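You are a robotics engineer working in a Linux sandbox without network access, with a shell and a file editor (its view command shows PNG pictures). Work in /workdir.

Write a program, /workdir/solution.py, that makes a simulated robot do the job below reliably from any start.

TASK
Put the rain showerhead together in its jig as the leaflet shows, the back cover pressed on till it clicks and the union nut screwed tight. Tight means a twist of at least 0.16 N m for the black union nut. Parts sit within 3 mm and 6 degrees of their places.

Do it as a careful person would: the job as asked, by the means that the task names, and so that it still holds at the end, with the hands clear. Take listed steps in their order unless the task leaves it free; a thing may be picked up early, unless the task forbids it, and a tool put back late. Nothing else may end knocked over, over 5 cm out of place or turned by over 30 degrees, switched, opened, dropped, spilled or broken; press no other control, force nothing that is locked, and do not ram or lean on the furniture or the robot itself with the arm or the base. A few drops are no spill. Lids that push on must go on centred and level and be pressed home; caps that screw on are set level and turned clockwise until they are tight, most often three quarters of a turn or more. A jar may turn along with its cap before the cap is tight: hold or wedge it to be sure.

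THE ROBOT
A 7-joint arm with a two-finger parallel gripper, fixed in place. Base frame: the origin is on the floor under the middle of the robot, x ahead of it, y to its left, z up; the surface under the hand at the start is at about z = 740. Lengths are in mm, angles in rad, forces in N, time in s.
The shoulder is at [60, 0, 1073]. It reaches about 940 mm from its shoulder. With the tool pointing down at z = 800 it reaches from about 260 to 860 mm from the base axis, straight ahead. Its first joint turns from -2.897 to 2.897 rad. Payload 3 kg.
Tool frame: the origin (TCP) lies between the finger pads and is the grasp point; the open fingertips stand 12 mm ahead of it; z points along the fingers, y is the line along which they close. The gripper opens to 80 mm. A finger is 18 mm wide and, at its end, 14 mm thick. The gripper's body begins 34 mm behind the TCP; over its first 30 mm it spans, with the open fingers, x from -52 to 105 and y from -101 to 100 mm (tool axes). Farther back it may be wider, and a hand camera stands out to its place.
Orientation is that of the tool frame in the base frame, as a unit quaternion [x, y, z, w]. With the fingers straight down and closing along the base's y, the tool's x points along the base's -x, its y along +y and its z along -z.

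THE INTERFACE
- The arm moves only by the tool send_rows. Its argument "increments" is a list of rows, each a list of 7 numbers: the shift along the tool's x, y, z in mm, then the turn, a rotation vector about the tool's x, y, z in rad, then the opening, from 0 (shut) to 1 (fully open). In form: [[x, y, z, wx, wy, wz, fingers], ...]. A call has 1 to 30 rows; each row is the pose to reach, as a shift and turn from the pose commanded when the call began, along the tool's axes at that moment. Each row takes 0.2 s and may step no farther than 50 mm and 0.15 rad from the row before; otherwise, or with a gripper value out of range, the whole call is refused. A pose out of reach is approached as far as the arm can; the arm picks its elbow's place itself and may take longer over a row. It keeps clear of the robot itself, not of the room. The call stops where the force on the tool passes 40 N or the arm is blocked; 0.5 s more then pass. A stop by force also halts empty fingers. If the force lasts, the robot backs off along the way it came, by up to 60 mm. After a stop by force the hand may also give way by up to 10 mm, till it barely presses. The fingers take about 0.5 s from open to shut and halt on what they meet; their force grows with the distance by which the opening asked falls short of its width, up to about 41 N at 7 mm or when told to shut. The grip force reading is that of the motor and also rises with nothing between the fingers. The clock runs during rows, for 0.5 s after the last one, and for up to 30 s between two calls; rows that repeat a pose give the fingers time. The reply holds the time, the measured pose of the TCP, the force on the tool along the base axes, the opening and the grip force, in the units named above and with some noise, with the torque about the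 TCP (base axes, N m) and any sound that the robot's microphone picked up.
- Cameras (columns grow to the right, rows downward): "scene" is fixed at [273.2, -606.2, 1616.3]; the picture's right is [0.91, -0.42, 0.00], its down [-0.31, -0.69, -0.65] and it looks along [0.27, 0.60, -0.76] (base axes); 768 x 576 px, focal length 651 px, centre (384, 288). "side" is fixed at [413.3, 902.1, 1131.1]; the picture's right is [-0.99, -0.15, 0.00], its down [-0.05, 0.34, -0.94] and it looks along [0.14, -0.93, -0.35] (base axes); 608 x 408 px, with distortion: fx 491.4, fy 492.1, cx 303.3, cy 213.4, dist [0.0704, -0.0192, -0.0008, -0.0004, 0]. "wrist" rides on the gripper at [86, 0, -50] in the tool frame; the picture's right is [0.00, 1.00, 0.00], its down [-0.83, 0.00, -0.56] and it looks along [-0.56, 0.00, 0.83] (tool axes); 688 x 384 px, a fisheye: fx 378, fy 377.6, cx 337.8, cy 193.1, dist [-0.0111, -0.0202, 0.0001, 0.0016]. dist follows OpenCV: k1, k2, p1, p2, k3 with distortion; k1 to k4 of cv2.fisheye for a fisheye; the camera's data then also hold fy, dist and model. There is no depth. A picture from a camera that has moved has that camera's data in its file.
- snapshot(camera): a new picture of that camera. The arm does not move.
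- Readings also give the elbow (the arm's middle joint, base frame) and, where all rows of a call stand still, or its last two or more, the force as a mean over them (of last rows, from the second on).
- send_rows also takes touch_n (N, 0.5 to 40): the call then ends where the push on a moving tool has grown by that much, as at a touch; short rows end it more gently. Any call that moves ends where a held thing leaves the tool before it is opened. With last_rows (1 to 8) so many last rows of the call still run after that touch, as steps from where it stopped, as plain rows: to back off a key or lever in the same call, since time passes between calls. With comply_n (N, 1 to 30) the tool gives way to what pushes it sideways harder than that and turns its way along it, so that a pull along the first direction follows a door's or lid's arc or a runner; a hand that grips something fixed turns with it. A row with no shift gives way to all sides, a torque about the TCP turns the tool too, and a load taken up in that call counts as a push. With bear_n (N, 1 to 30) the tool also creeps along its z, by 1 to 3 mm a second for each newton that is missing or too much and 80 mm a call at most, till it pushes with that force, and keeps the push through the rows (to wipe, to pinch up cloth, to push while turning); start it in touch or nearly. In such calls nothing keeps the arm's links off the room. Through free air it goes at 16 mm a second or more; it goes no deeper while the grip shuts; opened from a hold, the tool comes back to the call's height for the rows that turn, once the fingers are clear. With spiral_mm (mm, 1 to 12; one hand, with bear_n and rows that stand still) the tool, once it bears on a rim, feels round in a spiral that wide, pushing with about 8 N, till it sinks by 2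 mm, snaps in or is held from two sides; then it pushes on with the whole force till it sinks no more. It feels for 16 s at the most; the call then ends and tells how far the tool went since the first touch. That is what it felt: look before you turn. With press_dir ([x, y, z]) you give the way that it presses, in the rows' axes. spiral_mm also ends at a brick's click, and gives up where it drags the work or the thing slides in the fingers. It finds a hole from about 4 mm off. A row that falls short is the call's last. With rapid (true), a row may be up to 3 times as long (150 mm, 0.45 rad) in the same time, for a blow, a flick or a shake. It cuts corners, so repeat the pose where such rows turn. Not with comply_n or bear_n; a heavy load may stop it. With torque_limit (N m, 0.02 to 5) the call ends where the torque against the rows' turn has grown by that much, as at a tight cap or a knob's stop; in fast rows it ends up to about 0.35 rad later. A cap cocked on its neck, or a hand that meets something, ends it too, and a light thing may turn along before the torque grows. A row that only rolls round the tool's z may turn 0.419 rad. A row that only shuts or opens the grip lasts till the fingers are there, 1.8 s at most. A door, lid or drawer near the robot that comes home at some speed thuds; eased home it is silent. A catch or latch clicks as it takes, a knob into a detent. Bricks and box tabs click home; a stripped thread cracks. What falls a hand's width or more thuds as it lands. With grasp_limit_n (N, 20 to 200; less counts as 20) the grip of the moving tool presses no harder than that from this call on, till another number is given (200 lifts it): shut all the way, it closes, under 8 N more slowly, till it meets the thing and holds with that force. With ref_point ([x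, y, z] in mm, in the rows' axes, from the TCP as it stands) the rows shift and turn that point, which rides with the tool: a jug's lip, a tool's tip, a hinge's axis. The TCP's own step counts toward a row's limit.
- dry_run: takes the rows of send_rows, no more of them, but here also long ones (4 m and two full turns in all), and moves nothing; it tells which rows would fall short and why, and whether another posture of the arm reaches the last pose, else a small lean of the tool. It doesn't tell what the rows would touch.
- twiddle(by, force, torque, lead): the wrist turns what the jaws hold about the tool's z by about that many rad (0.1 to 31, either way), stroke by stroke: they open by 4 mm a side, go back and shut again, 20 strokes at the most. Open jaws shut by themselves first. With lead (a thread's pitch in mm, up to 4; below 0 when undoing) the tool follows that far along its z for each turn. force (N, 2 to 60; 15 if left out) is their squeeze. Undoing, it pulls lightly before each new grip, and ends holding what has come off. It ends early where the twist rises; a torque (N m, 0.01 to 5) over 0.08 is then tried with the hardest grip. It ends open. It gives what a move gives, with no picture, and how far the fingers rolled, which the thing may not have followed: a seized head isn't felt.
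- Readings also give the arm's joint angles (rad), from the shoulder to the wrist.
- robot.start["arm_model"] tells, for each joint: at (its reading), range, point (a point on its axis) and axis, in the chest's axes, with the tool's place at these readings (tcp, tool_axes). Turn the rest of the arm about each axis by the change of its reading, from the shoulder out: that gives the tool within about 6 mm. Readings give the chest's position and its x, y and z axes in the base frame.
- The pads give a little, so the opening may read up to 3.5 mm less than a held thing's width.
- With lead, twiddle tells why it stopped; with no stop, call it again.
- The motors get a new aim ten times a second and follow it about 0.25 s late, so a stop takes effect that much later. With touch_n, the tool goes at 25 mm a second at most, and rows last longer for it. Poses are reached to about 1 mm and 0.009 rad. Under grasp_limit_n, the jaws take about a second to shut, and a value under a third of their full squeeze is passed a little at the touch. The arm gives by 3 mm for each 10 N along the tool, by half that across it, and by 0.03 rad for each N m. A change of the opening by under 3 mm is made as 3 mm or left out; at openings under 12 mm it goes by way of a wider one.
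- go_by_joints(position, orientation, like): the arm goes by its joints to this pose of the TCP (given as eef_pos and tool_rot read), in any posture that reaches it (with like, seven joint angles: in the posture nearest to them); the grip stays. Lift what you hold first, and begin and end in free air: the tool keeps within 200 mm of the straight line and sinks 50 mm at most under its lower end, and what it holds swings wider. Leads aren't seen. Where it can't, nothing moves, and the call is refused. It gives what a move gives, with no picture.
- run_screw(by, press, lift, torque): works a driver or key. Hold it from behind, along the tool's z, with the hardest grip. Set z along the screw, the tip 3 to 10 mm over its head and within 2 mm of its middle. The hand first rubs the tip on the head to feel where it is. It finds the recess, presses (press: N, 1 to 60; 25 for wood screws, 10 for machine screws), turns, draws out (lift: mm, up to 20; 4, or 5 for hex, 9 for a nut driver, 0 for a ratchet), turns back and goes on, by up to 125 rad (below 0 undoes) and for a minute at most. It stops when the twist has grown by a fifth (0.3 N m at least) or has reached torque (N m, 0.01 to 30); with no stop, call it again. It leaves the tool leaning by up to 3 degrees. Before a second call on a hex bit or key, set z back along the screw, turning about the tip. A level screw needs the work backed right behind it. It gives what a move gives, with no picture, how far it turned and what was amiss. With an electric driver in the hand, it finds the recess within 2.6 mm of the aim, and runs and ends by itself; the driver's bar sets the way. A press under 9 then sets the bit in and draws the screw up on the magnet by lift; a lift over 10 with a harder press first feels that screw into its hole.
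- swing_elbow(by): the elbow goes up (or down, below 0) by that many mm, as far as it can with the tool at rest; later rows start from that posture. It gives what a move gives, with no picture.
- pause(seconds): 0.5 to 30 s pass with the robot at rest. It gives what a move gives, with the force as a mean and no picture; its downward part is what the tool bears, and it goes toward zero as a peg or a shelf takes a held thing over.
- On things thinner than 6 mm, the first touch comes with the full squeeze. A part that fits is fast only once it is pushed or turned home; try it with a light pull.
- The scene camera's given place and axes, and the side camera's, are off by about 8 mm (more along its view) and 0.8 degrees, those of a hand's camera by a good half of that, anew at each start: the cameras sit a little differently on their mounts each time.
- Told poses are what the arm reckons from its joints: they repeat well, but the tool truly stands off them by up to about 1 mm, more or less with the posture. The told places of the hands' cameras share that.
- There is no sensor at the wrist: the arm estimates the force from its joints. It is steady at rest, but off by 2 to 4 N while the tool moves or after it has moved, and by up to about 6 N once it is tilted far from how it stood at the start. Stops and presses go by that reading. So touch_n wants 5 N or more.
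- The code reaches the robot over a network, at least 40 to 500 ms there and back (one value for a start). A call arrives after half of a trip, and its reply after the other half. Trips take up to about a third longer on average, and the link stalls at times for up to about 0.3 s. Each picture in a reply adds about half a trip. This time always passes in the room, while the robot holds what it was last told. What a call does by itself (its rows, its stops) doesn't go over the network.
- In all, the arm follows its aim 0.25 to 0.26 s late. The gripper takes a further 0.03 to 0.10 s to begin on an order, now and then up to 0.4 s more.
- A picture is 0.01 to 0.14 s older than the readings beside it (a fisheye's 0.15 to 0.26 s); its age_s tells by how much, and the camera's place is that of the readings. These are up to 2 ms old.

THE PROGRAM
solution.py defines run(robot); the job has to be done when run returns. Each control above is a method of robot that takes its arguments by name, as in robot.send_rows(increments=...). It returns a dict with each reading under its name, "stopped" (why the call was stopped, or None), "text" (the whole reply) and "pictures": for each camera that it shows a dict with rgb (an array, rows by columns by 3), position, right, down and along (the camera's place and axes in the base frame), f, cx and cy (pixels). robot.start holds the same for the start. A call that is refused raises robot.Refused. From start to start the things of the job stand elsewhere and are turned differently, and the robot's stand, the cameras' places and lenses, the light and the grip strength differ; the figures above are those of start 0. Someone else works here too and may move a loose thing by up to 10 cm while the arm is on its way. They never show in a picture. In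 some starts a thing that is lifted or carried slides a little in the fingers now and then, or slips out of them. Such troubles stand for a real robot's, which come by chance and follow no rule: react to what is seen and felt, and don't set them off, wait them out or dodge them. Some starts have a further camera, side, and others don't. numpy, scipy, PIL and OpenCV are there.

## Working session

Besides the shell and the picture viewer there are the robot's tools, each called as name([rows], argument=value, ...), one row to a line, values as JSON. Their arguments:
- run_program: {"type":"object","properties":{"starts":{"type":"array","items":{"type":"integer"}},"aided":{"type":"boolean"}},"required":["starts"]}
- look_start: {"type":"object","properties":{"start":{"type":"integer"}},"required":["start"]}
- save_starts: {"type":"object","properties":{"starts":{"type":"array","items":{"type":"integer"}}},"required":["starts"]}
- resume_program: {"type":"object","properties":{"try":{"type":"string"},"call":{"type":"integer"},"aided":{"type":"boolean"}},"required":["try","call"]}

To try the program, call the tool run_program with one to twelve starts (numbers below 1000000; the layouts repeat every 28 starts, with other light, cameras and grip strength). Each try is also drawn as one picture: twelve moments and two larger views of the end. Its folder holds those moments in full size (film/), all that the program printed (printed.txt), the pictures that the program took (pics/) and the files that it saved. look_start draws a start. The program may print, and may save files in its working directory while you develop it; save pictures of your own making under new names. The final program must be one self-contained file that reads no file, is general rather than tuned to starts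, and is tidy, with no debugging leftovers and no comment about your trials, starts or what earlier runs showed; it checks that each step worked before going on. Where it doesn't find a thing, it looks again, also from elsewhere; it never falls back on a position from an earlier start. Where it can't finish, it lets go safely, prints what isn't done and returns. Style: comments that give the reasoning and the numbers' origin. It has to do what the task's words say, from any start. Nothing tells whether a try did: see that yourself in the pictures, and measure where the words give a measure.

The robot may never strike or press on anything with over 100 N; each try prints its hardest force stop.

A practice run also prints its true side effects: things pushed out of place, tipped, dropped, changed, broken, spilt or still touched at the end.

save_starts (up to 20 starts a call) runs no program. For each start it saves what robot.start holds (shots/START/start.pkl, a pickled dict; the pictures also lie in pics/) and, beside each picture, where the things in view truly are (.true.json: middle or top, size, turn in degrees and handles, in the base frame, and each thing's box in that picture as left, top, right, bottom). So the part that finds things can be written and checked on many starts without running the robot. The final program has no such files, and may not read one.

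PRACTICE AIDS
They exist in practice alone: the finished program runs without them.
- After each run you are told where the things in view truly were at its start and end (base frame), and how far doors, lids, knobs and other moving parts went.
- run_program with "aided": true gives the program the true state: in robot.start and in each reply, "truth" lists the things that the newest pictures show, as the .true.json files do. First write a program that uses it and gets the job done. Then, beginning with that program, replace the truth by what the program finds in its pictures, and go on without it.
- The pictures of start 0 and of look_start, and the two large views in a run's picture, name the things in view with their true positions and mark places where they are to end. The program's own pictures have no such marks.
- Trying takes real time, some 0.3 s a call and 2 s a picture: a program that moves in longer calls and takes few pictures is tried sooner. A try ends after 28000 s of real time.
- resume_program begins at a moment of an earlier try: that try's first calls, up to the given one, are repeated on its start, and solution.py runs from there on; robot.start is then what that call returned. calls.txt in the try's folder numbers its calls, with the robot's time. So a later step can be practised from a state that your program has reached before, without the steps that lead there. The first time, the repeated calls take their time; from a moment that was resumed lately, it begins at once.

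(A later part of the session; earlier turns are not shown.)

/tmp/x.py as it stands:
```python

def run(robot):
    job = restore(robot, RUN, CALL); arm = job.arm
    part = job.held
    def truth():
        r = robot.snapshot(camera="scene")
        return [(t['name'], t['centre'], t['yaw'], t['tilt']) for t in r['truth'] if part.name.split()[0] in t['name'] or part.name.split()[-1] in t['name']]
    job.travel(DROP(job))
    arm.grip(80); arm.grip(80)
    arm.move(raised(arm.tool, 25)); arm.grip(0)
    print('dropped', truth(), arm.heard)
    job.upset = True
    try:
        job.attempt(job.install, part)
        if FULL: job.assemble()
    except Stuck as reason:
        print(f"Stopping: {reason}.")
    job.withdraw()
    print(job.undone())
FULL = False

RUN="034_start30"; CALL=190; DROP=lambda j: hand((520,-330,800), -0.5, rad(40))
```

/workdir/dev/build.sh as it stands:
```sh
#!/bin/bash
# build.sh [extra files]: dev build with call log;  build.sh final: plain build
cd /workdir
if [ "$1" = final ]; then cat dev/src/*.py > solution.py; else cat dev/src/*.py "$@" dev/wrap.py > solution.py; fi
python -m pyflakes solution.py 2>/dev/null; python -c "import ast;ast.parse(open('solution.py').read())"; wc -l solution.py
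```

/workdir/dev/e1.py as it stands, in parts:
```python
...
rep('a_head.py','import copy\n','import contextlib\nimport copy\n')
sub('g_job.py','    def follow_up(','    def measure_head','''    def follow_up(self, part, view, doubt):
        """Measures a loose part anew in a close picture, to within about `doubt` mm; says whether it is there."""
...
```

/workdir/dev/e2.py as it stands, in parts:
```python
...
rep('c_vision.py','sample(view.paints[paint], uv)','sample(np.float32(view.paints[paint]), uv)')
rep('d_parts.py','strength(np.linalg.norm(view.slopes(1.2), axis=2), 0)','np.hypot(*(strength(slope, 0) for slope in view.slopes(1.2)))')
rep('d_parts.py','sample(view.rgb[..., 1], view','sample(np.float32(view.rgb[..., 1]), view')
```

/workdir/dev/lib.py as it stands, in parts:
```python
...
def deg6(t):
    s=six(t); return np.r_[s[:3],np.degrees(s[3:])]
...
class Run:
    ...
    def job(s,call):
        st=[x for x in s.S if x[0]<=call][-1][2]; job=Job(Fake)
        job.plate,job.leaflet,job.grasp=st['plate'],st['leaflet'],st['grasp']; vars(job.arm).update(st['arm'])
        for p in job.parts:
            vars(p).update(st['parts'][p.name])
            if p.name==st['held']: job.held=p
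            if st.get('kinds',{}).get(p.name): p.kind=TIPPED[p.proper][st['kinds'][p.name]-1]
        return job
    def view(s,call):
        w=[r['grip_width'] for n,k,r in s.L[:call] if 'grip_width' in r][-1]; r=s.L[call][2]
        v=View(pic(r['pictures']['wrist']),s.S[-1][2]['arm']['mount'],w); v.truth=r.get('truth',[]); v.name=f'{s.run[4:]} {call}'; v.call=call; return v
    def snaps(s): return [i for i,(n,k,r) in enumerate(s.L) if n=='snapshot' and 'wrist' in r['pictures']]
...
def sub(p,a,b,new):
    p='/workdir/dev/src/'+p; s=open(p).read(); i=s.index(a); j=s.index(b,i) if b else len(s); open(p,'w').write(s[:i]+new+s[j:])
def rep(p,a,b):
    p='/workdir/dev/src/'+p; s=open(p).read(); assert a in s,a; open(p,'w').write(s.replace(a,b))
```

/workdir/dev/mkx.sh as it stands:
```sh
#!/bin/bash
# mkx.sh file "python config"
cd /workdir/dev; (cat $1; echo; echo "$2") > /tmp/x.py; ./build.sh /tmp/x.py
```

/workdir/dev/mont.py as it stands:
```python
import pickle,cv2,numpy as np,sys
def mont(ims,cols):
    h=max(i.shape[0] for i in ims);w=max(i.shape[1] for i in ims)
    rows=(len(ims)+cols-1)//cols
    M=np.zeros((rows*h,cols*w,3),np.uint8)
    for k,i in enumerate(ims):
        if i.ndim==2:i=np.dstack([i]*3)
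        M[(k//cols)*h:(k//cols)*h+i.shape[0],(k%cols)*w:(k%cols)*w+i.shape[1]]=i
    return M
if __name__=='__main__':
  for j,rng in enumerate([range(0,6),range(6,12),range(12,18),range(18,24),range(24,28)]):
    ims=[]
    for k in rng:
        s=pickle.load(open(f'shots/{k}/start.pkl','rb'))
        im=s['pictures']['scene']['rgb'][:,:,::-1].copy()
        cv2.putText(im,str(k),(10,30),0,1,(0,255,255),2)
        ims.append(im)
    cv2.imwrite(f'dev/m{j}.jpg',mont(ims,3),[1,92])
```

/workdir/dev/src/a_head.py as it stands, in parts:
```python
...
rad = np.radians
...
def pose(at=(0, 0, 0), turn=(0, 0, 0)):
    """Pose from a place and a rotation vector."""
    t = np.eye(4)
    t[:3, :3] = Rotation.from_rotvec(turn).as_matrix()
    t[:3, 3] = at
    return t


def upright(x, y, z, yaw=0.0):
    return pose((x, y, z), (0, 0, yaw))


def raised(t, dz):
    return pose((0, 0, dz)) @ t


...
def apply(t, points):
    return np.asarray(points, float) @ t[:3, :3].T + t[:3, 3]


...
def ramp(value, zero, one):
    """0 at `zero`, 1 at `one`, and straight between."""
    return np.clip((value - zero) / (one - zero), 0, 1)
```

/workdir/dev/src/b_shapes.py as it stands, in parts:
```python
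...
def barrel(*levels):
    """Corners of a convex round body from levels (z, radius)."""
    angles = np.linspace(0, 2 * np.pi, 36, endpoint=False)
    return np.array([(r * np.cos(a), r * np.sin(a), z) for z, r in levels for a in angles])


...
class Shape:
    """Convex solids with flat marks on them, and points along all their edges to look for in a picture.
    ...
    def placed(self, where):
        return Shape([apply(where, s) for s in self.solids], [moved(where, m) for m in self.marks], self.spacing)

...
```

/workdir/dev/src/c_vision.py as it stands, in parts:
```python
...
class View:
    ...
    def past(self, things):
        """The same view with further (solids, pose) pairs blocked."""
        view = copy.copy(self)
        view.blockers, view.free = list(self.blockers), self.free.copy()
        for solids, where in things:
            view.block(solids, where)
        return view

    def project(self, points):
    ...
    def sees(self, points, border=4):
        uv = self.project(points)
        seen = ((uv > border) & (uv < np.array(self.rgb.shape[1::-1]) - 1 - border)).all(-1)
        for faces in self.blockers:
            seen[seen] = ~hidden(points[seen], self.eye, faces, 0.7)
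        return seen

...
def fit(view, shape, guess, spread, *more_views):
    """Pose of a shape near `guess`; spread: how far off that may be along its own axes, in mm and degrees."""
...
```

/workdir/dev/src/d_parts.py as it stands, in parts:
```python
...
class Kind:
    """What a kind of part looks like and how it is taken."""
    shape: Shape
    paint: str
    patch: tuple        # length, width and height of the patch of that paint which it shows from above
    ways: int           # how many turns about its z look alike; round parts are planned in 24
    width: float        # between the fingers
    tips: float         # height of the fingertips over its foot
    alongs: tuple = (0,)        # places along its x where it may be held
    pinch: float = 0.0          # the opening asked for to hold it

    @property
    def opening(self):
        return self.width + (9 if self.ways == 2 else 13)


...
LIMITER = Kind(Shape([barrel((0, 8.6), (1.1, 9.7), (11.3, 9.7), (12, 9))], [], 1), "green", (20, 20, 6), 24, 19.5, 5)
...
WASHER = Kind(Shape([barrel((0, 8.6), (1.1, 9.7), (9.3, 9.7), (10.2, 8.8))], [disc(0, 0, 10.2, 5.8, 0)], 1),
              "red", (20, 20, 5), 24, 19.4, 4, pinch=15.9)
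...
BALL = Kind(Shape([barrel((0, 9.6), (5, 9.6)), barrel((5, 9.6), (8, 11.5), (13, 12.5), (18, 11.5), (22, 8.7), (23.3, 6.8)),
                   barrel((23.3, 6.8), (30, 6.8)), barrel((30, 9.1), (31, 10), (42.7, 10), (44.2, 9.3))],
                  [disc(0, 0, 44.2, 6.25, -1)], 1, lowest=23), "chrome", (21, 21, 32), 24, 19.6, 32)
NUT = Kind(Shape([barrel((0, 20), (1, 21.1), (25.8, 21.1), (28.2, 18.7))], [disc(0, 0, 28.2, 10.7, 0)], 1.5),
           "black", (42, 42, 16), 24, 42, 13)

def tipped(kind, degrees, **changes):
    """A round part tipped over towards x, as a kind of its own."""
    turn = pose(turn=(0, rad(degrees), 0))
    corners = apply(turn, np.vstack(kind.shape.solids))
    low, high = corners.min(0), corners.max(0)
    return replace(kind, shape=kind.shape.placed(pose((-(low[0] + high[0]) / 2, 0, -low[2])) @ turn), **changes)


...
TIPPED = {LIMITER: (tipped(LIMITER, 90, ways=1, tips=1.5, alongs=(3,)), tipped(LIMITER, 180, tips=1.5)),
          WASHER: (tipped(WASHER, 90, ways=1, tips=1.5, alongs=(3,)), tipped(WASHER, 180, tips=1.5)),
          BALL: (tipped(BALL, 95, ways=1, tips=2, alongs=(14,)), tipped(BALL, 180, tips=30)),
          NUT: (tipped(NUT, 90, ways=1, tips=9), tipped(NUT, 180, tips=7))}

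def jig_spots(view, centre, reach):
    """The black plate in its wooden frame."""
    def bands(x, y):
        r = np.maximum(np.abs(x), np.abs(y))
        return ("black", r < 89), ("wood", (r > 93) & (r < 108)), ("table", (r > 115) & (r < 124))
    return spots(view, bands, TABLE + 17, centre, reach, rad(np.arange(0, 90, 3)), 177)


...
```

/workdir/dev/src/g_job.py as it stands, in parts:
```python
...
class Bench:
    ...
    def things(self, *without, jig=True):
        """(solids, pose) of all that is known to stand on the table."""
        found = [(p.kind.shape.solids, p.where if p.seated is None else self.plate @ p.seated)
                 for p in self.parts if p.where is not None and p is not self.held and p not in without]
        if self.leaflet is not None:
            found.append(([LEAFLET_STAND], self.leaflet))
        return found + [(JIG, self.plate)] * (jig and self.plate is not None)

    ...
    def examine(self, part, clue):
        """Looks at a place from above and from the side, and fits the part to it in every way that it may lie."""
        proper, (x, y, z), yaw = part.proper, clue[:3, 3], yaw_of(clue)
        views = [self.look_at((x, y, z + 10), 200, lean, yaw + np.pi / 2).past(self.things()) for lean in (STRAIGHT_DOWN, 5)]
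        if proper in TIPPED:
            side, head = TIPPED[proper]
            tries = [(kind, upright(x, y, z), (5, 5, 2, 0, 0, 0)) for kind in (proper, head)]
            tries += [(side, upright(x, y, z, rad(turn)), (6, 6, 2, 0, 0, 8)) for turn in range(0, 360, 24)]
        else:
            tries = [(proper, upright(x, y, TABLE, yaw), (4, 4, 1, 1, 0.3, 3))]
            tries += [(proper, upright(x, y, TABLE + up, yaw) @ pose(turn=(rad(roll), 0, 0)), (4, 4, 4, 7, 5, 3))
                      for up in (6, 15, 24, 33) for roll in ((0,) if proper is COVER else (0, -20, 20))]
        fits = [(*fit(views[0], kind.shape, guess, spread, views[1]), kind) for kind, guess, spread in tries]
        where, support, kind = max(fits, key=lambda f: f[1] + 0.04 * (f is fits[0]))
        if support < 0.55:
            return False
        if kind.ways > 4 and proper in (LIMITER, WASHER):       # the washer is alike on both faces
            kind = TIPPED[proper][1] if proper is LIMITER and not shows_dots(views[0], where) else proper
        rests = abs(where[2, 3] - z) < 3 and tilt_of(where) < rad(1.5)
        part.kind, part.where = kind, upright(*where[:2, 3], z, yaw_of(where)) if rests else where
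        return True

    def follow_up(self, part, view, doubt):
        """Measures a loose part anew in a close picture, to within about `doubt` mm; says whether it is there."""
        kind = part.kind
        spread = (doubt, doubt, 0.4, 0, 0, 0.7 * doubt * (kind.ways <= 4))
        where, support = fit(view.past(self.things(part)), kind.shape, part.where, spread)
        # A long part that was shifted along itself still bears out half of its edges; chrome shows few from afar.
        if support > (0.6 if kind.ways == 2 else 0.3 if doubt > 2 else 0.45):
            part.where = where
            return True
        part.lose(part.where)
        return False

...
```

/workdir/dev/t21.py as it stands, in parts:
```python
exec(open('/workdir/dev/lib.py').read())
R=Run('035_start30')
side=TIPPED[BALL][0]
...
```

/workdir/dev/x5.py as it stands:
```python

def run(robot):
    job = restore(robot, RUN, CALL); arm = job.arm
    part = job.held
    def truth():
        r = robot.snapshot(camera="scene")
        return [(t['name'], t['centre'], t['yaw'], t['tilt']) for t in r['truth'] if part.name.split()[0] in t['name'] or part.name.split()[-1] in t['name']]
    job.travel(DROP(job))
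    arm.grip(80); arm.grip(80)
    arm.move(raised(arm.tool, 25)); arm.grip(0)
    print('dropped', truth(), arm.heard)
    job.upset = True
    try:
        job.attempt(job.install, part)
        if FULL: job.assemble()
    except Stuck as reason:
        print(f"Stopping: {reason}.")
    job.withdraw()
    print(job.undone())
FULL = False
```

View /workdir/dev/o.png

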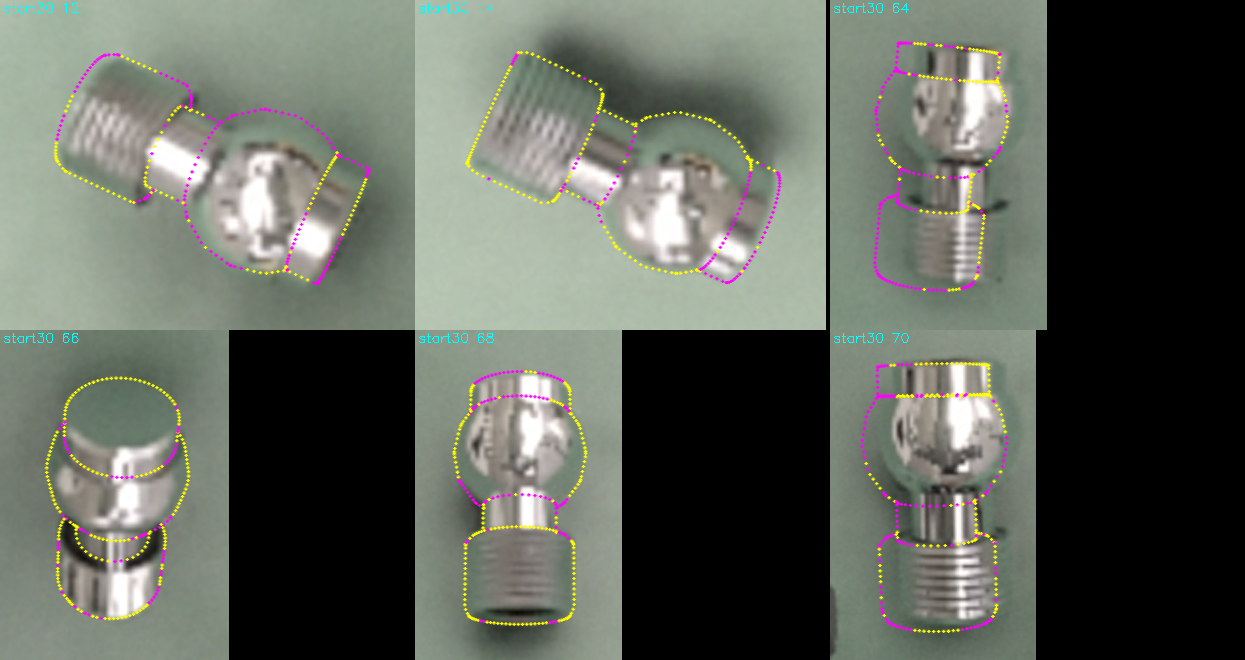

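```bash
cd /workdir/dev; cat > /tmp/ed.py <<'EOF'
exec(open('/workdir/dev/lib.py').read())
rep('d_parts.py','''    pinch: float = 0.0          # the opening asked for to hold it
''','''    pinch: float = 0.0          # the opening asked for to hold it
    distinct: float = 1.0       # the share of its outline that stands out from the table
''')
rep('d_parts.py','tipped(BALL, 95, ways=1, tips=2, alongs=(14,)), tipped(BALL, 180, tips=30)','tipped(BALL, 95, ways=1, tips=2, alongs=(14,), distinct=0.75), tipped(BALL, 180, tips=30, distinct=0.75)')
rep('g_job.py','if support < 0.55:','if support < 0.55 * kind.distinct:')
rep('g_job.py','if support > (0.6 if kind.ways == 2 else 0.3 if doubt > 2 else 0.45):','if support > (0.6 if kind.ways == 2 else 0.3 if doubt > 2 else 0.45) * kind.distinct:')
EOF
python /tmp/ed.py; ./mkx.sh x5.py 'RUN="034_start30"; CALL=190; DROP=lambda j: hand((600,-135,850), -0.5, rad(25))'
```

```text
1597 solution.py
```

resume_program(try="034_start30", call=190, aided=true)

```text
start 30: the program ran to its end; ended at 576 s after 103 calls; force stops 0; side effects: none; picture: runs/036_start30/film.png
truly, at the start (base frame, mm): grey nozzle strip middle [421.0, 250.0, 747.0], turned 90.0 degrees; blue nozzle strip middle [687.0, 124.0, 747.0], turned -94.0 degrees; blue nozzle strip middle [557.0, 106.0, 747.0], turned 64.0 degrees; grey nozzle strip middle [778.0, -8.0, 747.0], turned 93.0 degrees; white water spreader middle [548.0, 328.0, 745.0], turned 134.0 degrees; green flow limiter middle [853.0, -277.0, 746.0], turned -74.0 degrees; red strainer washer middle [454.0, -274.0, 745.0], turned 30.0 degrees; chrome ball joint middle [493.0, -405.0, 762.0], turned 132.0 degrees; shower back cover middle [683.0, -301.0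, 766.0], turned -177.0 degrees; black union nut middle [478.0, -152.0, 754.0], turned -159.0 degrees; shower face plate middle [643.0, -94.0, 764.0], turned -90.0 degrees; showerhead leaflet middle [931.0, 41.0, 873.0], turned -84.0 degrees
truly, at the end (base frame, mm): chrome ball joint middle [643.0, -93.0, 830.0], turned 47.0 degrees; shower back cover middle [643.0, -93.0, 788.0], turned 180.0 degrees; black union nut middle [400.0, -150.0, 754.0], turned 174.0 degrees; shower face plate middle [643.0, -93.0, 764.0], turned -90.0 degrees; showerhead leaflet middle [931.0, 41.0, 873.0], turned -84.0 degrees
dropped [('chrome ball joint', [504.0, -148.0, 752.0], -95.0, 95)] snap
['union nut in place', 'union nut tight']
```

```bash
cd /workdir/dev; cat > sh.sh <<'EOF'
#!/bin/bash
# sh.sh run : decisions only
grep -vE "^   [0-9]+ t=|FIT check_grip|FIT measure_head" /workdir/runs/$1*/dev.txt | sed 's/\.0\([], ]\)/\1/g; s/-0 /0 /g; s/, /,/g' | cut -c1-165 | head -${2:-70}
grep -E "^   [0-9]+ t=" /workdir/runs/$1*/dev.txt | grep -E "STOP|REACH|thud" | grep -v "force on the tool changed\|torque" | cut -c1-200
EOF
chmod +x sh.sh; ./sh.sh 036
```

```text
7 recover
9 take ball joint
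9 track_down ball joint
11 clues ball joint
   -> ['[277.9 168.9 740 0 0 0]','[519.9 -147.1 740 0 0 0]','[585.9 -211.1 740 0 0 0]']
11 examine ball joint
   -> False False [([504,-148,752],-95,95)] best [0.16,0.16,0.12,0.12]
16 examine ball joint
   -> True ('[534.3 -145.5 736.3 0 0 -177.9]','side') [([504,-148,752],-95,95)] best [0.45,0.44,0.4,0.36]
22 plan ball joint
   plan: part [534.3 -145.5 736.3 0 0 -177.9] grasp [14 0 14 0 0 180] twist 0.31 reach 182
  24 FIT follow_up s=0.37 d=[3.7 2.7 0 0 0 -1] est [530.8,-148.3,748.7] true chrome [504,-148,752] -95 95 [732,771]
  26 FIT follow_up s=0.41 d=[-1.4 1 0.1 0 0 -0.3] est [532.2,-149.2,748.8] true chrome [504,-148,752] -95 95 [732,771]
30 set_down ball joint
35 take ball joint
35 track_down ball joint
38 clues ball joint
   -> ['[679.8 162.6 740 0 0 0]','[681.8 140.6 740 0 0 0]','[651.4 -63 784.8 0 0 0]']
38 examine ball joint
   -> True ('[683.7 157 736.2 0 0 -88.9]','side') [([683,154,751],-175,95)] best [0.49,0.41,0.39,0.38]
42 plan ball joint
   plan: part [683.7 157 736.2 0 0 -88.9] grasp [14 0 14 0 0 180] twist 1.38 reach 155
  44 FIT follow_up s=0.38 d=[1.6 -2.7 -0.1 0 0 2.4] est [681,155.4,748.7] true chrome [683,154,751] -175 95 [732,771]
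  46 FIT follow_up s=0.62 d=[-2.5 0.6 0.3 0 0 4.3] est [681.4,157.9,748.9] true chrome [683,154,751] -175 95 [732,771]
50 set_down ball joint
55 take ball joint
55 track_down ball joint
58 clues ball joint
   -> ['[687.2 117.3 740 0 0 0]','[683.2 139.3 740 0 0 0]','[651.4 -63 784.8 0 0 0]']
58 examine ball joint
   -> False False [([686,129,751],6,95)] best [0.45,0.44,0.43,0.42]
62 examine ball joint
   -> True ('[685 129.4 740 0 0 98.7]','side') [([686,129,751],6,95)] best [0.5,0.38,0.37,0.31]
66 plan ball joint
   plan: part [685 129.4 740 0 0 98.7] grasp [21 0 16.8 0 47 0] twist 1.51 reach 111
  68 FIT follow_up s=0.56 d=[-0.7 -0.1 -0.3 0 0 0.9] est [685.2,128.7,752.2] true chrome [686,129,751] 6 95 [732,771]
  70 FIT follow_up s=0.36 d=[1.1 -3.2 -0.1 0 0 -1.6] est [688.3,130.3,752.1] true chrome [686,129,751] 6 95 [732,771]
73 set_down ball joint
78 take ball joint
78 track_down ball joint
81 clues ball joint
   -> ['[554.3 312.2 740 0 0 0]','[270.3 276.2 740 0 0 0]','[432.3 528.2 740 0 0 0]']
81 examine ball joint
   -> True ('[554.7 312.7 740 0 0 -0]','proper') [([556,313,762],77,0)] best [0.76,0.41,0.34,0.31]
85 plan ball joint
   plan: part [554.7 312.7 740 0 0 45] grasp [0 0 44 0 0 0] twist 0.27 reach 215
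  87 FIT follow_up s=0.44 d=[-3.8 -0.3 0 0 0 -0] est [552.2,309.7,762.1] true chrome [556,313,762] 77 0 [740,784]
  89 FIT follow_up s=0.77 d=[3.1 0.1 -0.2 0 0 -0] est [554.3,312,761.9] true chrome [556,313,762] 77 0 [740,784]
92 put ball joint
100 inspect ball joint
  102 FIT inspect s=0.75 d=[-0.2 0.3 0 0.3 -0.3 -0] est [641.2,-93.6,829.9] true chrome [643,-93,830] 47 0 [808,852]
   seated [0.3 0.2 58 0.1 -0.4 -75]
```

```bash
cd /workdir/dev; cat > t22.py <<'EOF'
exec(open('/workdir/dev/lib.py').read())
import time
def filled(view,kind,where):
    mask=np.zeros_like(view.free)
    for s in kind.shape.solids: cv2.fillConvexPoly(mask,cv2.convexHull(np.int32(view.project(apply(where,s)))),1)
    return float(np.float32(view.paints[kind.paint])[mask>0].mean())
for run,call,clue,true in (('035_start30',10,(521.8,-329.2),(511,-324,151)),('035_start30',62,(681.2,114.4),(681,125,95)),('036_start30',16,(519.9,-147.1),(504,-148,-5)),('036_start30',38,(679.8,162.6),(683,154,-85)),('036_start30',58,(687.2,117.3),(686,129,96)),('036_start30',62,(683.2,139.3),(686,129,96)),('036_start30',81,(554.3,312.2),(556,313,0))):
    R=Run(run); job=R.job(call); cs=[c for c in R.snaps() if c>call][:2]
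    views=[R.view(c).past(job.things()) for c in cs]
    x,y=clue;z=740; side,head=TIPPED[BALL]
    t=time.time()
    tries = [(kind, upright(x, y, z), (5, 5, 2, 0, 0, 0)) for kind in (BALL, head)]
    tries += [(side, upright(x, y, z, rad(turn)), (10, 6, 0.5, 0, 0, 8)) for turn in range(0, 360, 24)]
    fits = [(*fit(views[0], kind.shape, guess, spread, views[1]), kind) for kind, guess, spread in tries]
    print(run,call,'true',true,round(time.time()-t))
    for w,s,k in sorted(fits,key=lambda f:-f[1])[:4]: print('   ',('proper','side','head')[[BALL,side,head].index(k)],deg6(w)[[0,1,2,5]],round(s,2),[round(filled(v,k,w),2) for v in views])
EOF
python t22.py
```

```text
035_start30 10 true (511, -324, 151) 3
    side [ 510.66 -324.38  739.16  150.02] 0.57 [0.65, 0.6]
    side [ 511.13 -321.89  739.28  160.02] 0.46 [0.63, 0.53]
    side [ 510.17 -321.46  738.75  -36.45] 0.45 [0.65, 0.51]
    side [ 510.04 -320.85  739.55  -42.97] 0.41 [0.62, 0.53]
035_start30 62 true (681, 125, 95) 3
    side [679.46 125.85 738.92  94.53] 0.48 [0.65, 0.61]
    head [682.1  114.43 735.46   0.  ] 0.42 [0.6, 0.58]
    side [680.48 125.71 740.19  90.13] 0.39 [0.64, 0.61]
    side [681.52 123.29 740.49 106.23] 0.31 [0.62, 0.59]
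036_start30 16 true (504, -148, -5) 2
    side [ 511.06 -145.27  739.61    8.67] 0.39 [0.55, 0.48]
    side [ 511.76 -143.2   739.53  -15.37] 0.36 [0.47, 0.41]
    side [ 534.1  -145.32  739.87 -177.9 ] 0.36 [0.27, 0.26]
    head [ 515.42 -144.89  737.51    0.  ] 0.35 [0.51, 0.27]
036_start30 38 true (683, 154, -85) 3
    side [678.19 154.16 740.16  85.69] 0.4 [0.69, 0.63]
    side [680.46 154.51 740.73  95.63] 0.39 [0.68, 0.69]
    side [683.4  153.03 740.02 -74.07] 0.39 [0.66, 0.66]
    side [684.62 154.05 740.5  -90.48] 0.39 [0.63, 0.67]
036_start30 58 true (686, 129, 96) 2
    proper [688.37 118.24 736.51   0.  ] 0.43 [0.69, 0.58]
    side [684.51 128.36 739.    97.32] 0.42 [0.66, 0.62]
    side [687.35 128.17 739.64 107.09] 0.42 [0.64, 0.62]
    side [690.95 128.26 739.89  86.63] 0.37 [0.52, 0.49]
036_start30 62 true (686, 129, 96) 2
    side [685.42 127.83 739.72  99.74] 0.6 [0.66, 0.61]
    side [684.   127.32 739.78  94.82] 0.39 [0.66, 0.61]
    side [687.84 129.44 738.98 110.28] 0.38 [0.61, 0.6]
    side [690.84 134.25 739.99  51.51] 0.31 [0.38, 0.49]
036_start30 81 true (556, 313, 0) 2
    proper [554.7  312.65 739.06  -0.  ] 0.76 [0.56, 0.7]
    head [555.12 319.03 738.51  -0.  ] 0.41 [0.41, 0.83]
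    side [554.8  326.84 740.26  80.18] 0.34 [0.29, 0.75]
    side [556.28 325.84 740.54  95.18] 0.31 [0.3, 0.73]
```

```bash
cd /workdir/dev; cat > t22.py <<'EOF'
exec(open('/workdir/dev/lib.py').read())
import time
side,head=TIPPED[BALL]
def core(f,up):
    turn = pose(turn=(0, rad(95), 0)); corners = apply(turn, np.vstack(BALL.shape.solids)); low, high = corners.min(0), corners.max(0)
    S=[barrel((0, 9.6*f), (5, 9.6*f)), barrel((5, 9.6*f), (8, 11.5*f), (13, 12.5*f), (18, 11.5*f), (22, 6.8*f)),barrel((22, 6.8*f), (30, 6.8*f)), barrel((30, 10*f), (43.5, 10*f))]
    return Shape(S,[],1).placed(pose((-(low[0] + high[0]) / 2, 0, -low[2]+up)) @ turn)
C=[]
for run,call,clue,true in (('035_start30',10,(521.8,-329.2),(511,-324,151)),('035_start30',62,(681.2,114.4),(681,125,95)),('036_start30',16,(519.9,-147.1),(504,-148,-5)),('036_start30',38,(679.8,162.6),(683,154,-85)),('036_start30',58,(687.2,117.3),(686,129,96)),('036_start30',62,(683.2,139.3),(686,129,96)),('036_start30',81,(554.3,312.2),(556,313,0))):
    R=Run(run); job=R.job(call); cs=[c for c in R.snaps() if c>call][:2]
    C.append(([R.view(c).past(job.things()) for c in cs],clue,true))
for f,up in ((.72,0),(.72,3),(.78,2)):
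  sh=core(f,up); print('=====',f,up)
  for views,(x,y),true in C:
    fits = [fit(views[0], sh, upright(x,y,740,rad(turn)), (10,6,.5,0,0,8), views[1]) for turn in range(0,360,24)]
    print('true',true,[round(fit(v,sh,upright(*true[:2],740,rad(true[2])),(2,2,.4,0,0,4))[1],2) for v in views],*[f'{deg6(w)[[0,1,5]].round().astype(int)} {s:.2f}' for w,s in sorted(fits,key=lambda f:-f[1])[:3]])
EOF
python t22.py
```

```text
===== 0.72 0
true (511, -324, 151) [np.float64(0.69), np.float64(0.68)] [ 510 -324  148] 0.70 [ 510 -324  158] 0.61 [ 510 -325  -39] 0.52
true (681, 125, 95) [np.float64(0.62), np.float64(0.65)] [680 124 -83] 0.61 [680 126  98] 0.61 [680 124 -83] 0.60
true (504, -148, -5) [np.float64(0.78), np.float64(0.66)] [ 504 -150    6] 0.67 [ 504 -150    4] 0.64 [ 534 -149 -179] 0.52
true (683, 154, -85) [np.float64(0.65), np.float64(0.65)] [682 153 -82] 0.60 [682 156 -83] 0.56 [682 153 105] 0.55
true (686, 129, 96) [np.float64(0.55), np.float64(0.57)] [686 130 103] 0.60 [686 130 103] 0.59 [685 128 -78] 0.53
true (686, 129, 96) [np.float64(0.67), np.float64(0.51)] [686 129 102] 0.55 [685 129 108] 0.54 [687 129 -75] 0.50
true (556, 313, 0) [np.float64(0.3), np.float64(0.27)] [558 324  72] 0.39 [554 324  92] 0.39 [560 323  58] 0.37
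===== 0.72 3
true (511, -324, 151) [np.float64(0.68), np.float64(0.64)] [ 510 -322  148] 0.64 [ 511 -322  -30] 0.54 [ 512 -321  -44] 0.54
true (681, 125, 95) [np.float64(0.57), np.float64(0.65)] [680 126  98] 0.61 [680 124  97] 0.53 [683 125  84] 0.52
true (504, -148, -5) [np.float64(0.74), np.float64(0.53)] [ 504 -149    2] 0.62 [ 512 -147    5] 0.49 [ 513 -146  -18] 0.46
true (683, 154, -85) [np.float64(0.61), np.float64(0.61)] [682 153 -82] 0.62 [682 153 -82] 0.60 [683 153  95] 0.52
true (686, 129, 96) [np.float64(0.55), np.float64(0.53)] [685 130 101] 0.56 [687 126 103] 0.48 [687 130 -74] 0.47
true (686, 129, 96) [np.float64(0.62), np.float64(0.49)] [685 129 104] 0.60 [685 129 100] 0.53 [687 129 -75] 0.47
true (556, 313, 0) [np.float64(0.23), np.float64(0.21)] [555 321  84] 0.40 [554 325 105] 0.39 [554 323  97] 0.38
===== 0.78 2
true (511, -324, 151) [np.float64(0.61), np.float64(0.66)] [ 510 -323  147] 0.60 [ 511 -321  154] 0.54 [ 511 -322  -41] 0.52
true (681, 125, 95) [np.float64(0.58), np.float64(0.54)] [680 126  96] 0.60 [680 125  92] 0.55 [680 124 -84] 0.51
true (504, -148, -5) [np.float64(0.72), np.float64(0.67)] [ 504 -149   -3] 0.61 [ 504 -149   10] 0.58 [ 504 -147 -169] 0.50
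true (683, 154, -85) [np.float64(0.62), np.float64(0.61)] [681 153 -83] 0.59 [682 153 -82] 0.57 [682 153  98] 0.54
true (686, 129, 96) [np.float64(0.55), np.float64(0.62)] [685 130 101] 0.56 [685 126 105] 0.51 [686 126  98] 0.51
true (686, 129, 96) [np.float64(0.7), np.float64(0.55)] [685 129 102] 0.59 [685 129 102] 0.58 [684 129 -86] 0.48
true (556, 313, 0) [np.float64(0.22), np.float64(0.23)] [556 324  84] 0.45 [555 324  91] 0.43 [ 551  306 -116] 0.39
```

```bash
cd /workdir/dev; cat > /tmp/ed.py <<'EOF'
exec(open('/workdir/dev/lib.py').read())
sub('d_parts.py','def tipped(kind','def jig_spots','''def tipped(kind, degrees, core=1.0, **changes):
    """A round part tipped over towards x, as a kind of its own; `core` is the share of its radius that shows."""
    turn = pose(turn=(0, rad(degrees), 0))
    corners = apply(turn, np.vstack(kind.shape.solids))
    low, high = corners.min(0), corners.max(0)
    where = pose((-(low[0] + high[0]) / 2, 0, 8 * (1 - core) - low[2])) @ turn @ np.diag([core, core, 1, 1])
    return replace(kind, shape=kind.shape.placed(where), **changes)


# How each round part may lie after a fall: on its side, and on its head. The ball joint rests on ball and stem;
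# where its chrome is steeper than 45 degrees it mirrors the table, so that only a core shows, a little raised.
TIPPED = {LIMITER: (tipped(LIMITER, 90, ways=1, tips=1.5, alongs=(3,)), tipped(LIMITER, 180, tips=1.5)),
          WASHER: (tipped(WASHER, 90, ways=1, tips=1.5, alongs=(3,)), tipped(WASHER, 180, tips=1.5)),
          BALL: (tipped(BALL, 95, 0.75, ways=1, tips=2, alongs=(14,), distinct=0.85), tipped(BALL, 180, tips=30, distinct=0.85)),
          NUT: (tipped(NUT, 90, ways=1, tips=9), tipped(NUT, 180, tips=7))}


''')
rep('g_job.py','(6, 6, 2, 0, 0, 8)) for turn','(10, 6, 0.5, 0, 0, 8)) for turn')
EOF
python /tmp/ed.py; cat > t22.py <<'EOF'
exec(open('/workdir/dev/lib.py').read())
side,head=TIPPED[BALL]
for run,call,clue,true in (('035_start30',10,(521.8,-329.2),(511,-324,151)),('035_start30',62,(681.2,114.4),(681,125,95)),('036_start30',16,(519.9,-147.1),(504,-148,-5)),('036_start30',38,(679.8,162.6),(683,154,-85)),('036_start30',58,(687.2,117.3),(686,129,96)),('036_start30',62,(683.2,139.3),(686,129,96)),('036_start30',81,(554.3,312.2),(556,313,0))):
    R=Run(run); job=R.job(call); cs=[c for c in R.snaps() if c>call][:2]
    views=[R.view(c).past(job.things()) for c in cs]; x,y=clue;z=740
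    tries = [(kind, upright(x, y, z), (5, 5, 2, 0, 0, 0)) for kind in (BALL, head)]
    tries += [(side, upright(x, y, z, rad(turn)), (10, 6, 0.5, 0, 0, 8)) for turn in range(0, 360, 24)]
    fits = [(*fit(views[0], kind.shape, guess, spread, views[1]), kind) for kind, guess, spread in tries]
    print('true',true,*[f"{('proper','side','head')[[BALL,side,head].index(k)]}{deg6(w)[[0,1,5]].round().astype(int)} {s:.2f}" for w,s,k in sorted(fits,key=lambda f:-f[1])[:3]])
EOF
python t22.py;  ./mkx.sh x5.py 'RUN="034_start30"; CALL=70; DROP=lambda j: raised(j.plate @ upright(-20,35,22,rad(25)),0) @ j.grasp if strain(j.plate @ upright(-20,35,22,rad(25)) @ j.grasp)<50 else j.plate @ upright(-20,35,22,rad(205)) @ j.grasp'
```

```text
true (511, -324, 151) side[ 510 -324  146] 0.59 side[ 511 -323  -33] 0.51 side[ 512 -321  -46] 0.51
true (681, 125, 95) side[680 126  96] 0.61 side[680 125 100] 0.55 side[681 122  91] 0.47
true (504, -148, -5) side[ 504 -150    5] 0.49 side[ 505 -147 -171] 0.46 side[ 512 -146  -17] 0.42
true (683, 154, -85) side[682 154 -81] 0.49 side[682 154 -81] 0.49 side[682 151  92] 0.47
true (686, 129, 96) side[685 130 101] 0.61 side[686 126 102] 0.47 proper[688 118   0] 0.43
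true (686, 129, 96) side[685 129 102] 0.54 side[685 128 102] 0.52 side[688 128  86] 0.37
true (556, 313, 0) proper[555 313   0] 0.76 side[556 323  84] 0.44 side[555 323  91] 0.42
1599 solution.py
```

resume_program(try="034_start30", call=70, aided=true)

```text
start 30: the program ran to its end; ended at 240 s after 42 calls; force stops 0; side effects: none; picture: runs/037_start30/film.png
truly, at the start (base frame, mm): grey nozzle strip middle [421.0, 250.0, 747.0], turned 90.0 degrees; blue nozzle strip middle [687.0, 124.0, 747.0], turned -94.0 degrees; blue nozzle strip middle [557.0, 106.0, 747.0], turned 64.0 degrees; grey nozzle strip middle [778.0, -8.0, 747.0], turned 93.0 degrees; white water spreader middle [548.0, 328.0, 745.0], turned 134.0 degrees; green flow limiter middle [853.0, -277.0, 746.0], turned -74.0 degrees; red strainer washer middle [454.0, -274.0, 745.0], turned 30.0 degrees; chrome ball joint middle [493.0, -405.0, 762.0], turned 132.0 degrees; shower back cover middle [683.0, -301.0, 766.0], turned -177.0 degrees; black union nut middle [478.0, -152.0, 754.0], turned -159.0 degrees; shower face plate middle [643.0, -94.0, 764.0], turned -90.0 degrees; showerhead leaflet middle [931.0, 41.0, 873.0], turned -84.0 degrees
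truly, at the end (base frame, mm): grey nozzle strip middle [421.0, 250.0, 747.0], turned 90.0 degrees; blue nozzle strip middle [667.0, -94.0, 761.0], turned -90.0 degrees; blue nozzle strip middle [620.0, -93.0, 761.0], turned 90.0 degrees; grey nozzle strip middle [580.0, -94.0, 761.0], turned 90.0 degrees; white water spreader middle [548.0, 328.0, 745.0], turned 134.0 degrees; green flow limiter middle [853.0, -277.0, 746.0], turned -74.0 degrees; red strainer washer middle [454.0, -274.0, 745.0], turned 30.0 degrees; chrome ball joint middle [493.0, -405.0, 762.0], turned 132.0 degrees; shower back cover middle [683.0, -301.0, 766.0], turned -177.0 degrees; black union nut middle [478.0, -152.0, 754.0], turned -159.0 degrees; shower face plate middle [643.0, -94.0, 764.0], turned -90.0 degrees; showerhead leaflet middle [931.0, 41.0, 873.0], turned -84.0 degrees
dropped [('blue nozzle strip', [668.0, -94.0, 761.0], -90.0, 0), ('blue nozzle strip', [609.0, -113.0, 775.0], 115.0, 3)] 
['grey strip 1 in place', 'spreader in place', 'back cover in place', 'flow limiter in place', 'strainer washer in place', 'ball joint in place', 'union nut in place', 'back cover clicked', 'union nut tight']
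```

```bash
cd /workdir/dev; ./sh.sh 037
```

```text
6 recover
8 take blue strip 3
8 track_down blue strip 3
10 clues blue strip 3
   -> ['[607.9 -113 740 0 0 114.9]','[596.2 -87.9 740 0 0 114.9]','[584.5 -62.5 740 0 0 114.7]']
10 examine blue strip 3
   -> True ('[604.8 -116.6 743.8 -14.6 -23.6 112.1]','proper') [([668,-94,761],-90,0),([609,-113,775],115,3)] best [1,0.89,0.89,0.89]
14 plan blue strip 3
   plan: part [604.8 -116.6 743.8 -14.6 -23.6 112.1] grasp [-22 0 19.8 0 0 0] twist 2.22 reach 203
  16 FIT follow_up s=0.00 d=[-0.5 3.6 0.2 0 0 0.3] est [599.2,-119.7,749.4] true blue [609,-113,775] 115 3 [765,785]
16 track_down blue strip 3
19 clues blue strip 3
   -> ['[608 -112.9 740 0 0 114.8]']
19 examine blue strip 3
   -> True ('[608 -113.2 767.8 3.4 1.5 114.9]','proper') [([668,-94,761],-90,0),([609,-113,775],115,3)] best [0.88,0.88,0.88,0.87]
23 plan blue strip 3
   plan: part [608 -113.2 767.8 3.4 1.5 114.9] grasp [-22 0 19.8 0 0 0] twist 2.22 reach 216
  25 FIT follow_up s=0.88 d=[0.1 0.4 0.1 0 0 -0] est [608,-113.4,775.4] true blue [609,-113,775] 115 3 [765,785]
  27 FIT follow_up s=0.89 d=[-0.2 0.1 0.2 0 0 -0] est [608,-113.6,775.6] true blue [609,-113,775] 115 3 [765,785]
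30 put blue strip 3
39 inspect blue strip 3
  41 FIT inspect s=0.80 d=[0.3 -0.3 0.5 0.4 -0.1 0.1] est [618.4,-93.7,761.8] true blue [620,-93,761] 90 0 [754,769]
   seated [0.3 23.7 4 0 0 0.1]
```

```bash
cd /workdir/dev; cat > /tmp/ed.py <<'EOF'
exec(open('/workdir/dev/lib.py').read())
rep('g_job.py','''        where, support, kind = max(fits, key=lambda f: f[1] + 0.04 * (f is fits[0]))
''','''        # A pose that lies mostly hidden in something else fits well on too few edges.
        fits = [(where, support * ramp(views[0].sees(apply(where, kind.shape.points)).mean(), 0.3, 0.6), kind)
                for where, support, kind in fits]
        where, support, kind = max(fits, key=lambda f: f[1] + 0.04 * (f is fits[0]))
''')
EOF
python /tmp/ed.py; cat >> x5.py <<'EOF'
def over(j, x, y, z, yaw, roll=0):
    return min((j.plate @ upright(x, y, z, rad(yaw)) @ pose(turn=(rad(roll), 0, 0)) @ upright(0, 0, 0, k * np.pi / 2 * (1 if j.held.kind.ways != 2 else 2)) @ j.grasp for k in range(4)), key=strain)
EOF
./mkx.sh x5.py 'RUN="034_start30"; CALL=121; FULL=False; DROP=lambda j: over(j,45,20,44,15)'
```

```text
1604 solution.py
```

resume_program(try="034_start30", call=121, aided=true)

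```text
start 30: the program ran to its end; ended at 304 s after 32 calls; force stops 0; side effects: none; picture: runs/038_start30/film.png
truly, at the start (base frame, mm): grey nozzle strip middle [421.0, 250.0, 747.0], turned 90.0 degrees; blue nozzle strip middle [687.0, 124.0, 747.0], turned -94.0 degrees; blue nozzle strip middle [557.0, 106.0, 747.0], turned 64.0 degrees; grey nozzle strip middle [778.0, -8.0, 747.0], turned 93.0 degrees; white water spreader middle [548.0, 328.0, 745.0], turned 134.0 degrees; green flow limiter middle [853.0, -277.0, 746.0], turned -74.0 degrees; red strainer washer middle [454.0, -274.0, 745.0], turned 30.0 degrees; chrome ball joint middle [493.0, -405.0, 762.0], turned 132.0 degrees; shower back cover middle [683.0, -301.0, 766.0], turned -177.0 degrees; black union nut middle [478.0, -152.0, 754.0], turned -159.0 degrees; shower face plate middle [643.0, -94.0, 764.0], turned -90.0 degrees; showerhead leaflet middle [931.0, 41.0, 873.0], turned -84.0 degrees
truly, at the end (base frame, mm): grey nozzle strip middle [706.0, -94.0, 761.0], turned 90.0 degrees; blue nozzle strip middle [620.0, -94.0, 761.0], turned 90.0 degrees; grey nozzle strip middle [580.0, -94.0, 761.0], turned 90.0 degrees; white water spreader middle [643.0, -93.0, 774.0], turned 90.0 degrees; green flow limiter middle [853.0, -277.0, 746.0], turned -74.0 degrees; red strainer washer middle [454.0, -274.0, 745.0], turned 30.0 degrees; chrome ball joint middle [493.0, -405.0, 762.0], turned 132.0 degrees; shower back cover middle [644.0, -94.0, 789.0], turned -180.0 degrees; black union nut middle [478.0, -152.0, 754.0], turned -159.0 degrees; shower face plate middle [644.0, -94.0, 764.0], turned -90.0 degrees; showerhead leaflet middle [931.0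, 41.0, 873.0], turned -84.0 degrees
dropped [('shower back cover', [622.0, -38.0, 787.0], -166.0, 10)] 
['flow limiter in place', 'strainer washer in place', 'ball joint in place', 'union nut in place', 'back cover clicked', 'union nut tight']
```

```bash
cd /workdir/dev; ./sh.sh 038; ./mkx.sh x5.py 'RUN="034_start30"; CALL=105; FULL=False; DROP=lambda j: over(j,30,20,44,70)'
```

```text
7 recover
9 take back cover
9 track_down back cover
11 clues back cover
   -> ['[625.2 -44.3 740 0 0 12.4]','[634.3 -94.7 740 0 0 -0.2]','[605.9 13.3 740 0 0 66]']
11 examine back cover
   -> True ('[624.4 -42.5 760.5 -8.3 -5.1 13]','proper') [([622,-38,787],-166,10)] best [0.81,0.8,0.8,0.8]
15 plan back cover
   plan: part [624.4 -42.5 760.5 -8.3 -5.1 13] grasp [0 0 42 0 0 0] twist 0.29 reach 226
  17 FIT follow_up s=0.90 d=[-0.7 0.5 0.1 0 0 -0] est [620.9,-38.7,786.1] true shower [622,-38,787] -166 10 [740,833]
  19 FIT follow_up s=0.83 d=[0.4 -0.1 0.1 0 0 -0] est [621.3,-38.7,786.2] true shower [622,-38,787] -166 10 [740,833]
22 put back cover
29 inspect back cover
  31 FIT inspect s=0.88 d=[0.2 0 0.9 0.2 0.2 0.1] est [643,-94.2,788.2] true shower [644,-94,789] -180 0 [762,815]
   seated [0 -0.2 11.5 0 0 -89.9]
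1604 solution.py
```

resume_program(try="034_start30", call=105, aided=true)

```text
start 30: the program ran to its end; ended at 275 s after 31 calls; force stops 0; side effects: none; picture: runs/039_start30/film.png
truly, at the start (base frame, mm): grey nozzle strip middle [421.0, 250.0, 747.0], turned 90.0 degrees; blue nozzle strip middle [687.0, 124.0, 747.0], turned -94.0 degrees; blue nozzle strip middle [557.0, 106.0, 747.0], turned 64.0 degrees; grey nozzle strip middle [778.0, -8.0, 747.0], turned 93.0 degrees; white water spreader middle [548.0, 328.0, 745.0], turned 134.0 degrees; green flow limiter middle [853.0, -277.0, 746.0], turned -74.0 degrees; red strainer washer middle [454.0, -274.0, 745.0], turned 30.0 degrees; chrome ball joint middle [493.0, -405.0, 762.0], turned 132.0 degrees; shower back cover middle [683.0, -301.0, 766.0], turned -177.0 degrees; black union nut middle [478.0, -152.0, 754.0], turned -159.0 degrees; shower face plate middle [643.0, -94.0, 764.0], turned -90.0 degrees; showerhead leaflet middle [931.0, 41.0, 873.0], turned -84.0 degrees
truly, at the end (base frame, mm): grey nozzle strip middle [707.0, -94.0, 761.0], turned 90.0 degrees; blue nozzle strip middle [668.0, -94.0, 761.0], turned -90.0 degrees; blue nozzle strip middle [620.0, -94.0, 761.0], turned 90.0 degrees; grey nozzle strip middle [580.0, -94.0, 761.0], turned 90.0 degrees; white water spreader middle [643.0, -94.0, 774.0], turned 90.0 degrees; green flow limiter middle [853.0, -277.0, 746.0], turned -74.0 degrees; red strainer washer middle [454.0, -274.0, 745.0], turned 30.0 degrees; chrome ball joint middle [493.0, -405.0, 762.0], turned 132.0 degrees; shower back cover middle [683.0, -301.0, 766.0], turned -177.0 degrees; black union nut middle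 [478.0, -152.0, 754.0], turned -159.0 degrees; shower face plate middle [644.0, -94.0, 764.0], turned -90.0 degrees; showerhead leaflet middle [931.0, 41.0, 873.0], turned -84.0 degrees
dropped [('white water spreader', [623.0, -64.0, 774.0], 69.0, 0)] 
['back cover in place', 'flow limiter in place', 'strainer washer in place', 'ball joint in place', 'union nut in place', 'back cover clicked', 'union nut tight']
```

```bash
cd /workdir/dev; ./sh.sh 039
```

```text
7 recover
9 take spreader
9 track_down spreader
11 clues spreader
   -> ['[622.1 -64.6 740 0 0 -20.8]','[611.5 -4.7 740 0 0 -0.3]','[611.4 -26.1 740 0 0 -14.2]']
11 examine spreader
   -> True ('[622.3 -64.1 768.7 1.9 -0.2 -20.8]','proper') [([623,-64,774],69,0)] best [0.99,0.99,0.99,0.99]
15 plan spreader
   plan: part [622.3 -64.1 768.7 1.9 -0.2 -20.8] grasp [0 0 16.1 0 -12 0] twist -0.26 reach 213
  17 FIT follow_up s=0.94 d=[-0.1 0.1 0 0 0 -0] est [622.1,-64.2,773.9] true white [623,-64,774] 69 0 [769,779]
  19 FIT follow_up s=0.88 d=[0.5 -0.2 0.1 0 0 -0] est [622.5,-64.5,774] true white [623,-64,774] 69 0 [769,779]
22 put spreader
28 inspect spreader
  30 FIT inspect s=0.92 d=[-0.6 -0.3 0.4 -0.1 0.1 0] est [642.3,-94.6,774.3] true white [643,-94,774] 90 0 [769,779]
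   seated [-0.3 0.6 19 0 0 -90]
```

```bash
cd /workdir/dev; ./mkx.sh x5.py 'RUN="034_start30"; CALL=154; FULL=False; DROP=lambda j: hand((610,-140,830), -0.5, rad(10))'
```

```text
1604 solution.py
```

resume_program(try="034_start30", call=154, aided=true)

```text
start 30: the program ran to its end; ended at 362 s after 35 calls; force stops 0; side effects: none; picture: runs/040_start30/film.png
truly, at the start (base frame, mm): grey nozzle strip middle [421.0, 250.0, 747.0], turned 90.0 degrees; blue nozzle strip middle [687.0, 124.0, 747.0], turned -94.0 degrees; blue nozzle strip middle [557.0, 106.0, 747.0], turned 64.0 degrees; grey nozzle strip middle [778.0, -8.0, 747.0], turned 93.0 degrees; white water spreader middle [548.0, 328.0, 745.0], turned 134.0 degrees; green flow limiter middle [853.0, -277.0, 746.0], turned -74.0 degrees; red strainer washer middle [454.0, -274.0, 745.0], turned 30.0 degrees; chrome ball joint middle [493.0, -405.0, 762.0], turned 132.0 degrees; shower back cover middle [683.0, -301.0, 766.0], turned -177.0 degrees; black union nut middle [478.0, -152.0, 754.0], turned -159.0 degrees; shower face plate middle [643.0, -94.0, 764.0], turned -90.0 degrees; showerhead leaflet middle [931.0, 41.0, 873.0], turned -84.0 degrees
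truly, at the end (base frame, mm): grey nozzle strip middle [706.0, -93.0, 761.0], turned 90.0 degrees; blue nozzle strip middle [667.0, -94.0, 761.0], turned -90.0 degrees; blue nozzle strip middle [619.0, -94.0, 761.0], turned 90.0 degrees; grey nozzle strip middle [581.0, -93.0, 761.0], turned 90.0 degrees; white water spreader middle [644.0, -93.0, 774.0], turned 90.0 degrees; green flow limiter middle [644.0, -93.0, 792.0], turned -143.0 degrees; red strainer washer middle [454.0, -274.0, 745.0], turned 30.0 degrees; chrome ball joint middle [493.0, -405.0, 762.0], turned 132.0 degrees; shower back cover middle [644.0, -93.0, 788.0], turned -180.0 degrees; black union nut middle [478.0, -152.0, 754.0], turned -159.0 degrees; shower face plate middle [644.0, -93.0, 764.0], turned -90.0 degrees; showerhead leaflet middle [931.0, 41.0, 873.0], turned -84.0 degrees
dropped [('green flow limiter', [596.0, -297.0, 746.0], -156.0, 0)] snap
['strainer washer in place', 'ball joint in place', 'union nut in place', 'union nut tight']
```

```bash
cd /workdir/dev; ./sh.sh 040; ./mkx.sh x5.py 'RUN="034_start30"; CALL=207; FULL=True; DROP=lambda j: hand((600,-130,860), -0.5, rad(5))'
```

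```text
7 recover
9 take flow limiter
9 track_down flow limiter
11 clues flow limiter
   -> ['[593.5 -294 740 0 0 0]']
11 examine flow limiter
   -> True ('[594.4 -297.2 740 0 0 0]','proper') [([596,-297,746],-156,0)] best [0.81,0.81,0.66,0.63]
16 plan flow limiter
   plan: part [594.4 -297.2 740 0 0 0] grasp [0 0 17 0 0 0] twist 0.46 reach 184
  18 FIT follow_up s=0.77 d=[0 0.1 -0.2 0 0 -0] est [594.4,-297.1,745.8] true green [596,-297,746] -156 0 [740,752]
  20 FIT follow_up s=0.95 d=[0.4 0 -0.1 0 0 0] est [594.8,-297.1,745.7] true green [596,-297,746] -156 0 [740,752]
24 put flow limiter
32 inspect flow limiter
  34 FIT inspect s=0.82 d=[-0.3 0.2 0.1 0.2 -0.4 -0] est [642.1,-93.5,791.9] true green [644,-93,792] -143 0 [786,798]
   seated [0.2 0.4 36 0 0 -75]
1604 solution.py
```

resume_program(try="034_start30", call=207, aided=true)

```text
start 30: the program ran to its end; ended at 637 s after 103 calls; force stops 0; side effects: none; picture: runs/041_start30/film.png
truly, at the start (base frame, mm): grey nozzle strip middle [421.0, 250.0, 747.0], turned 90.0 degrees; blue nozzle strip middle [687.0, 124.0, 747.0], turned -94.0 degrees; blue nozzle strip middle [557.0, 106.0, 747.0], turned 64.0 degrees; grey nozzle strip middle [778.0, -8.0, 747.0], turned 93.0 degrees; white water spreader middle [548.0, 328.0, 745.0], turned 134.0 degrees; green flow limiter middle [853.0, -277.0, 746.0], turned -74.0 degrees; red strainer washer middle [454.0, -274.0, 745.0], turned 30.0 degrees; chrome ball joint middle [493.0, -405.0, 762.0], turned 132.0 degrees; shower back cover middle [683.0, -301.0, 766.0], turned -177.0 degrees; black union nut middle [478.0, -152.0, 754.0], turned -159.0 degrees; shower face plate middle [643.0, -94.0, 764.0], turned -90.0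 degrees; showerhead leaflet middle [931.0, 41.0, 873.0], turned -84.0 degrees
truly, at the end (base frame, mm): chrome ball joint middle [643.0, -93.0, 830.0], turned 159.0 degrees; shower back cover middle [643.0, -93.0, 788.0], turned -180.0 degrees; black union nut middle [643.0, -93.0, 817.0], turned -60.0 degrees; shower face plate middle [643.0, -93.0, 764.0], turned -90.0 degrees; showerhead leaflet middle [931.0, 41.0, 873.0], turned -84.0 degrees
dropped [('black union nut', [605.0, -132.0, 800.0], -179.0, 1)] snap
[]
```

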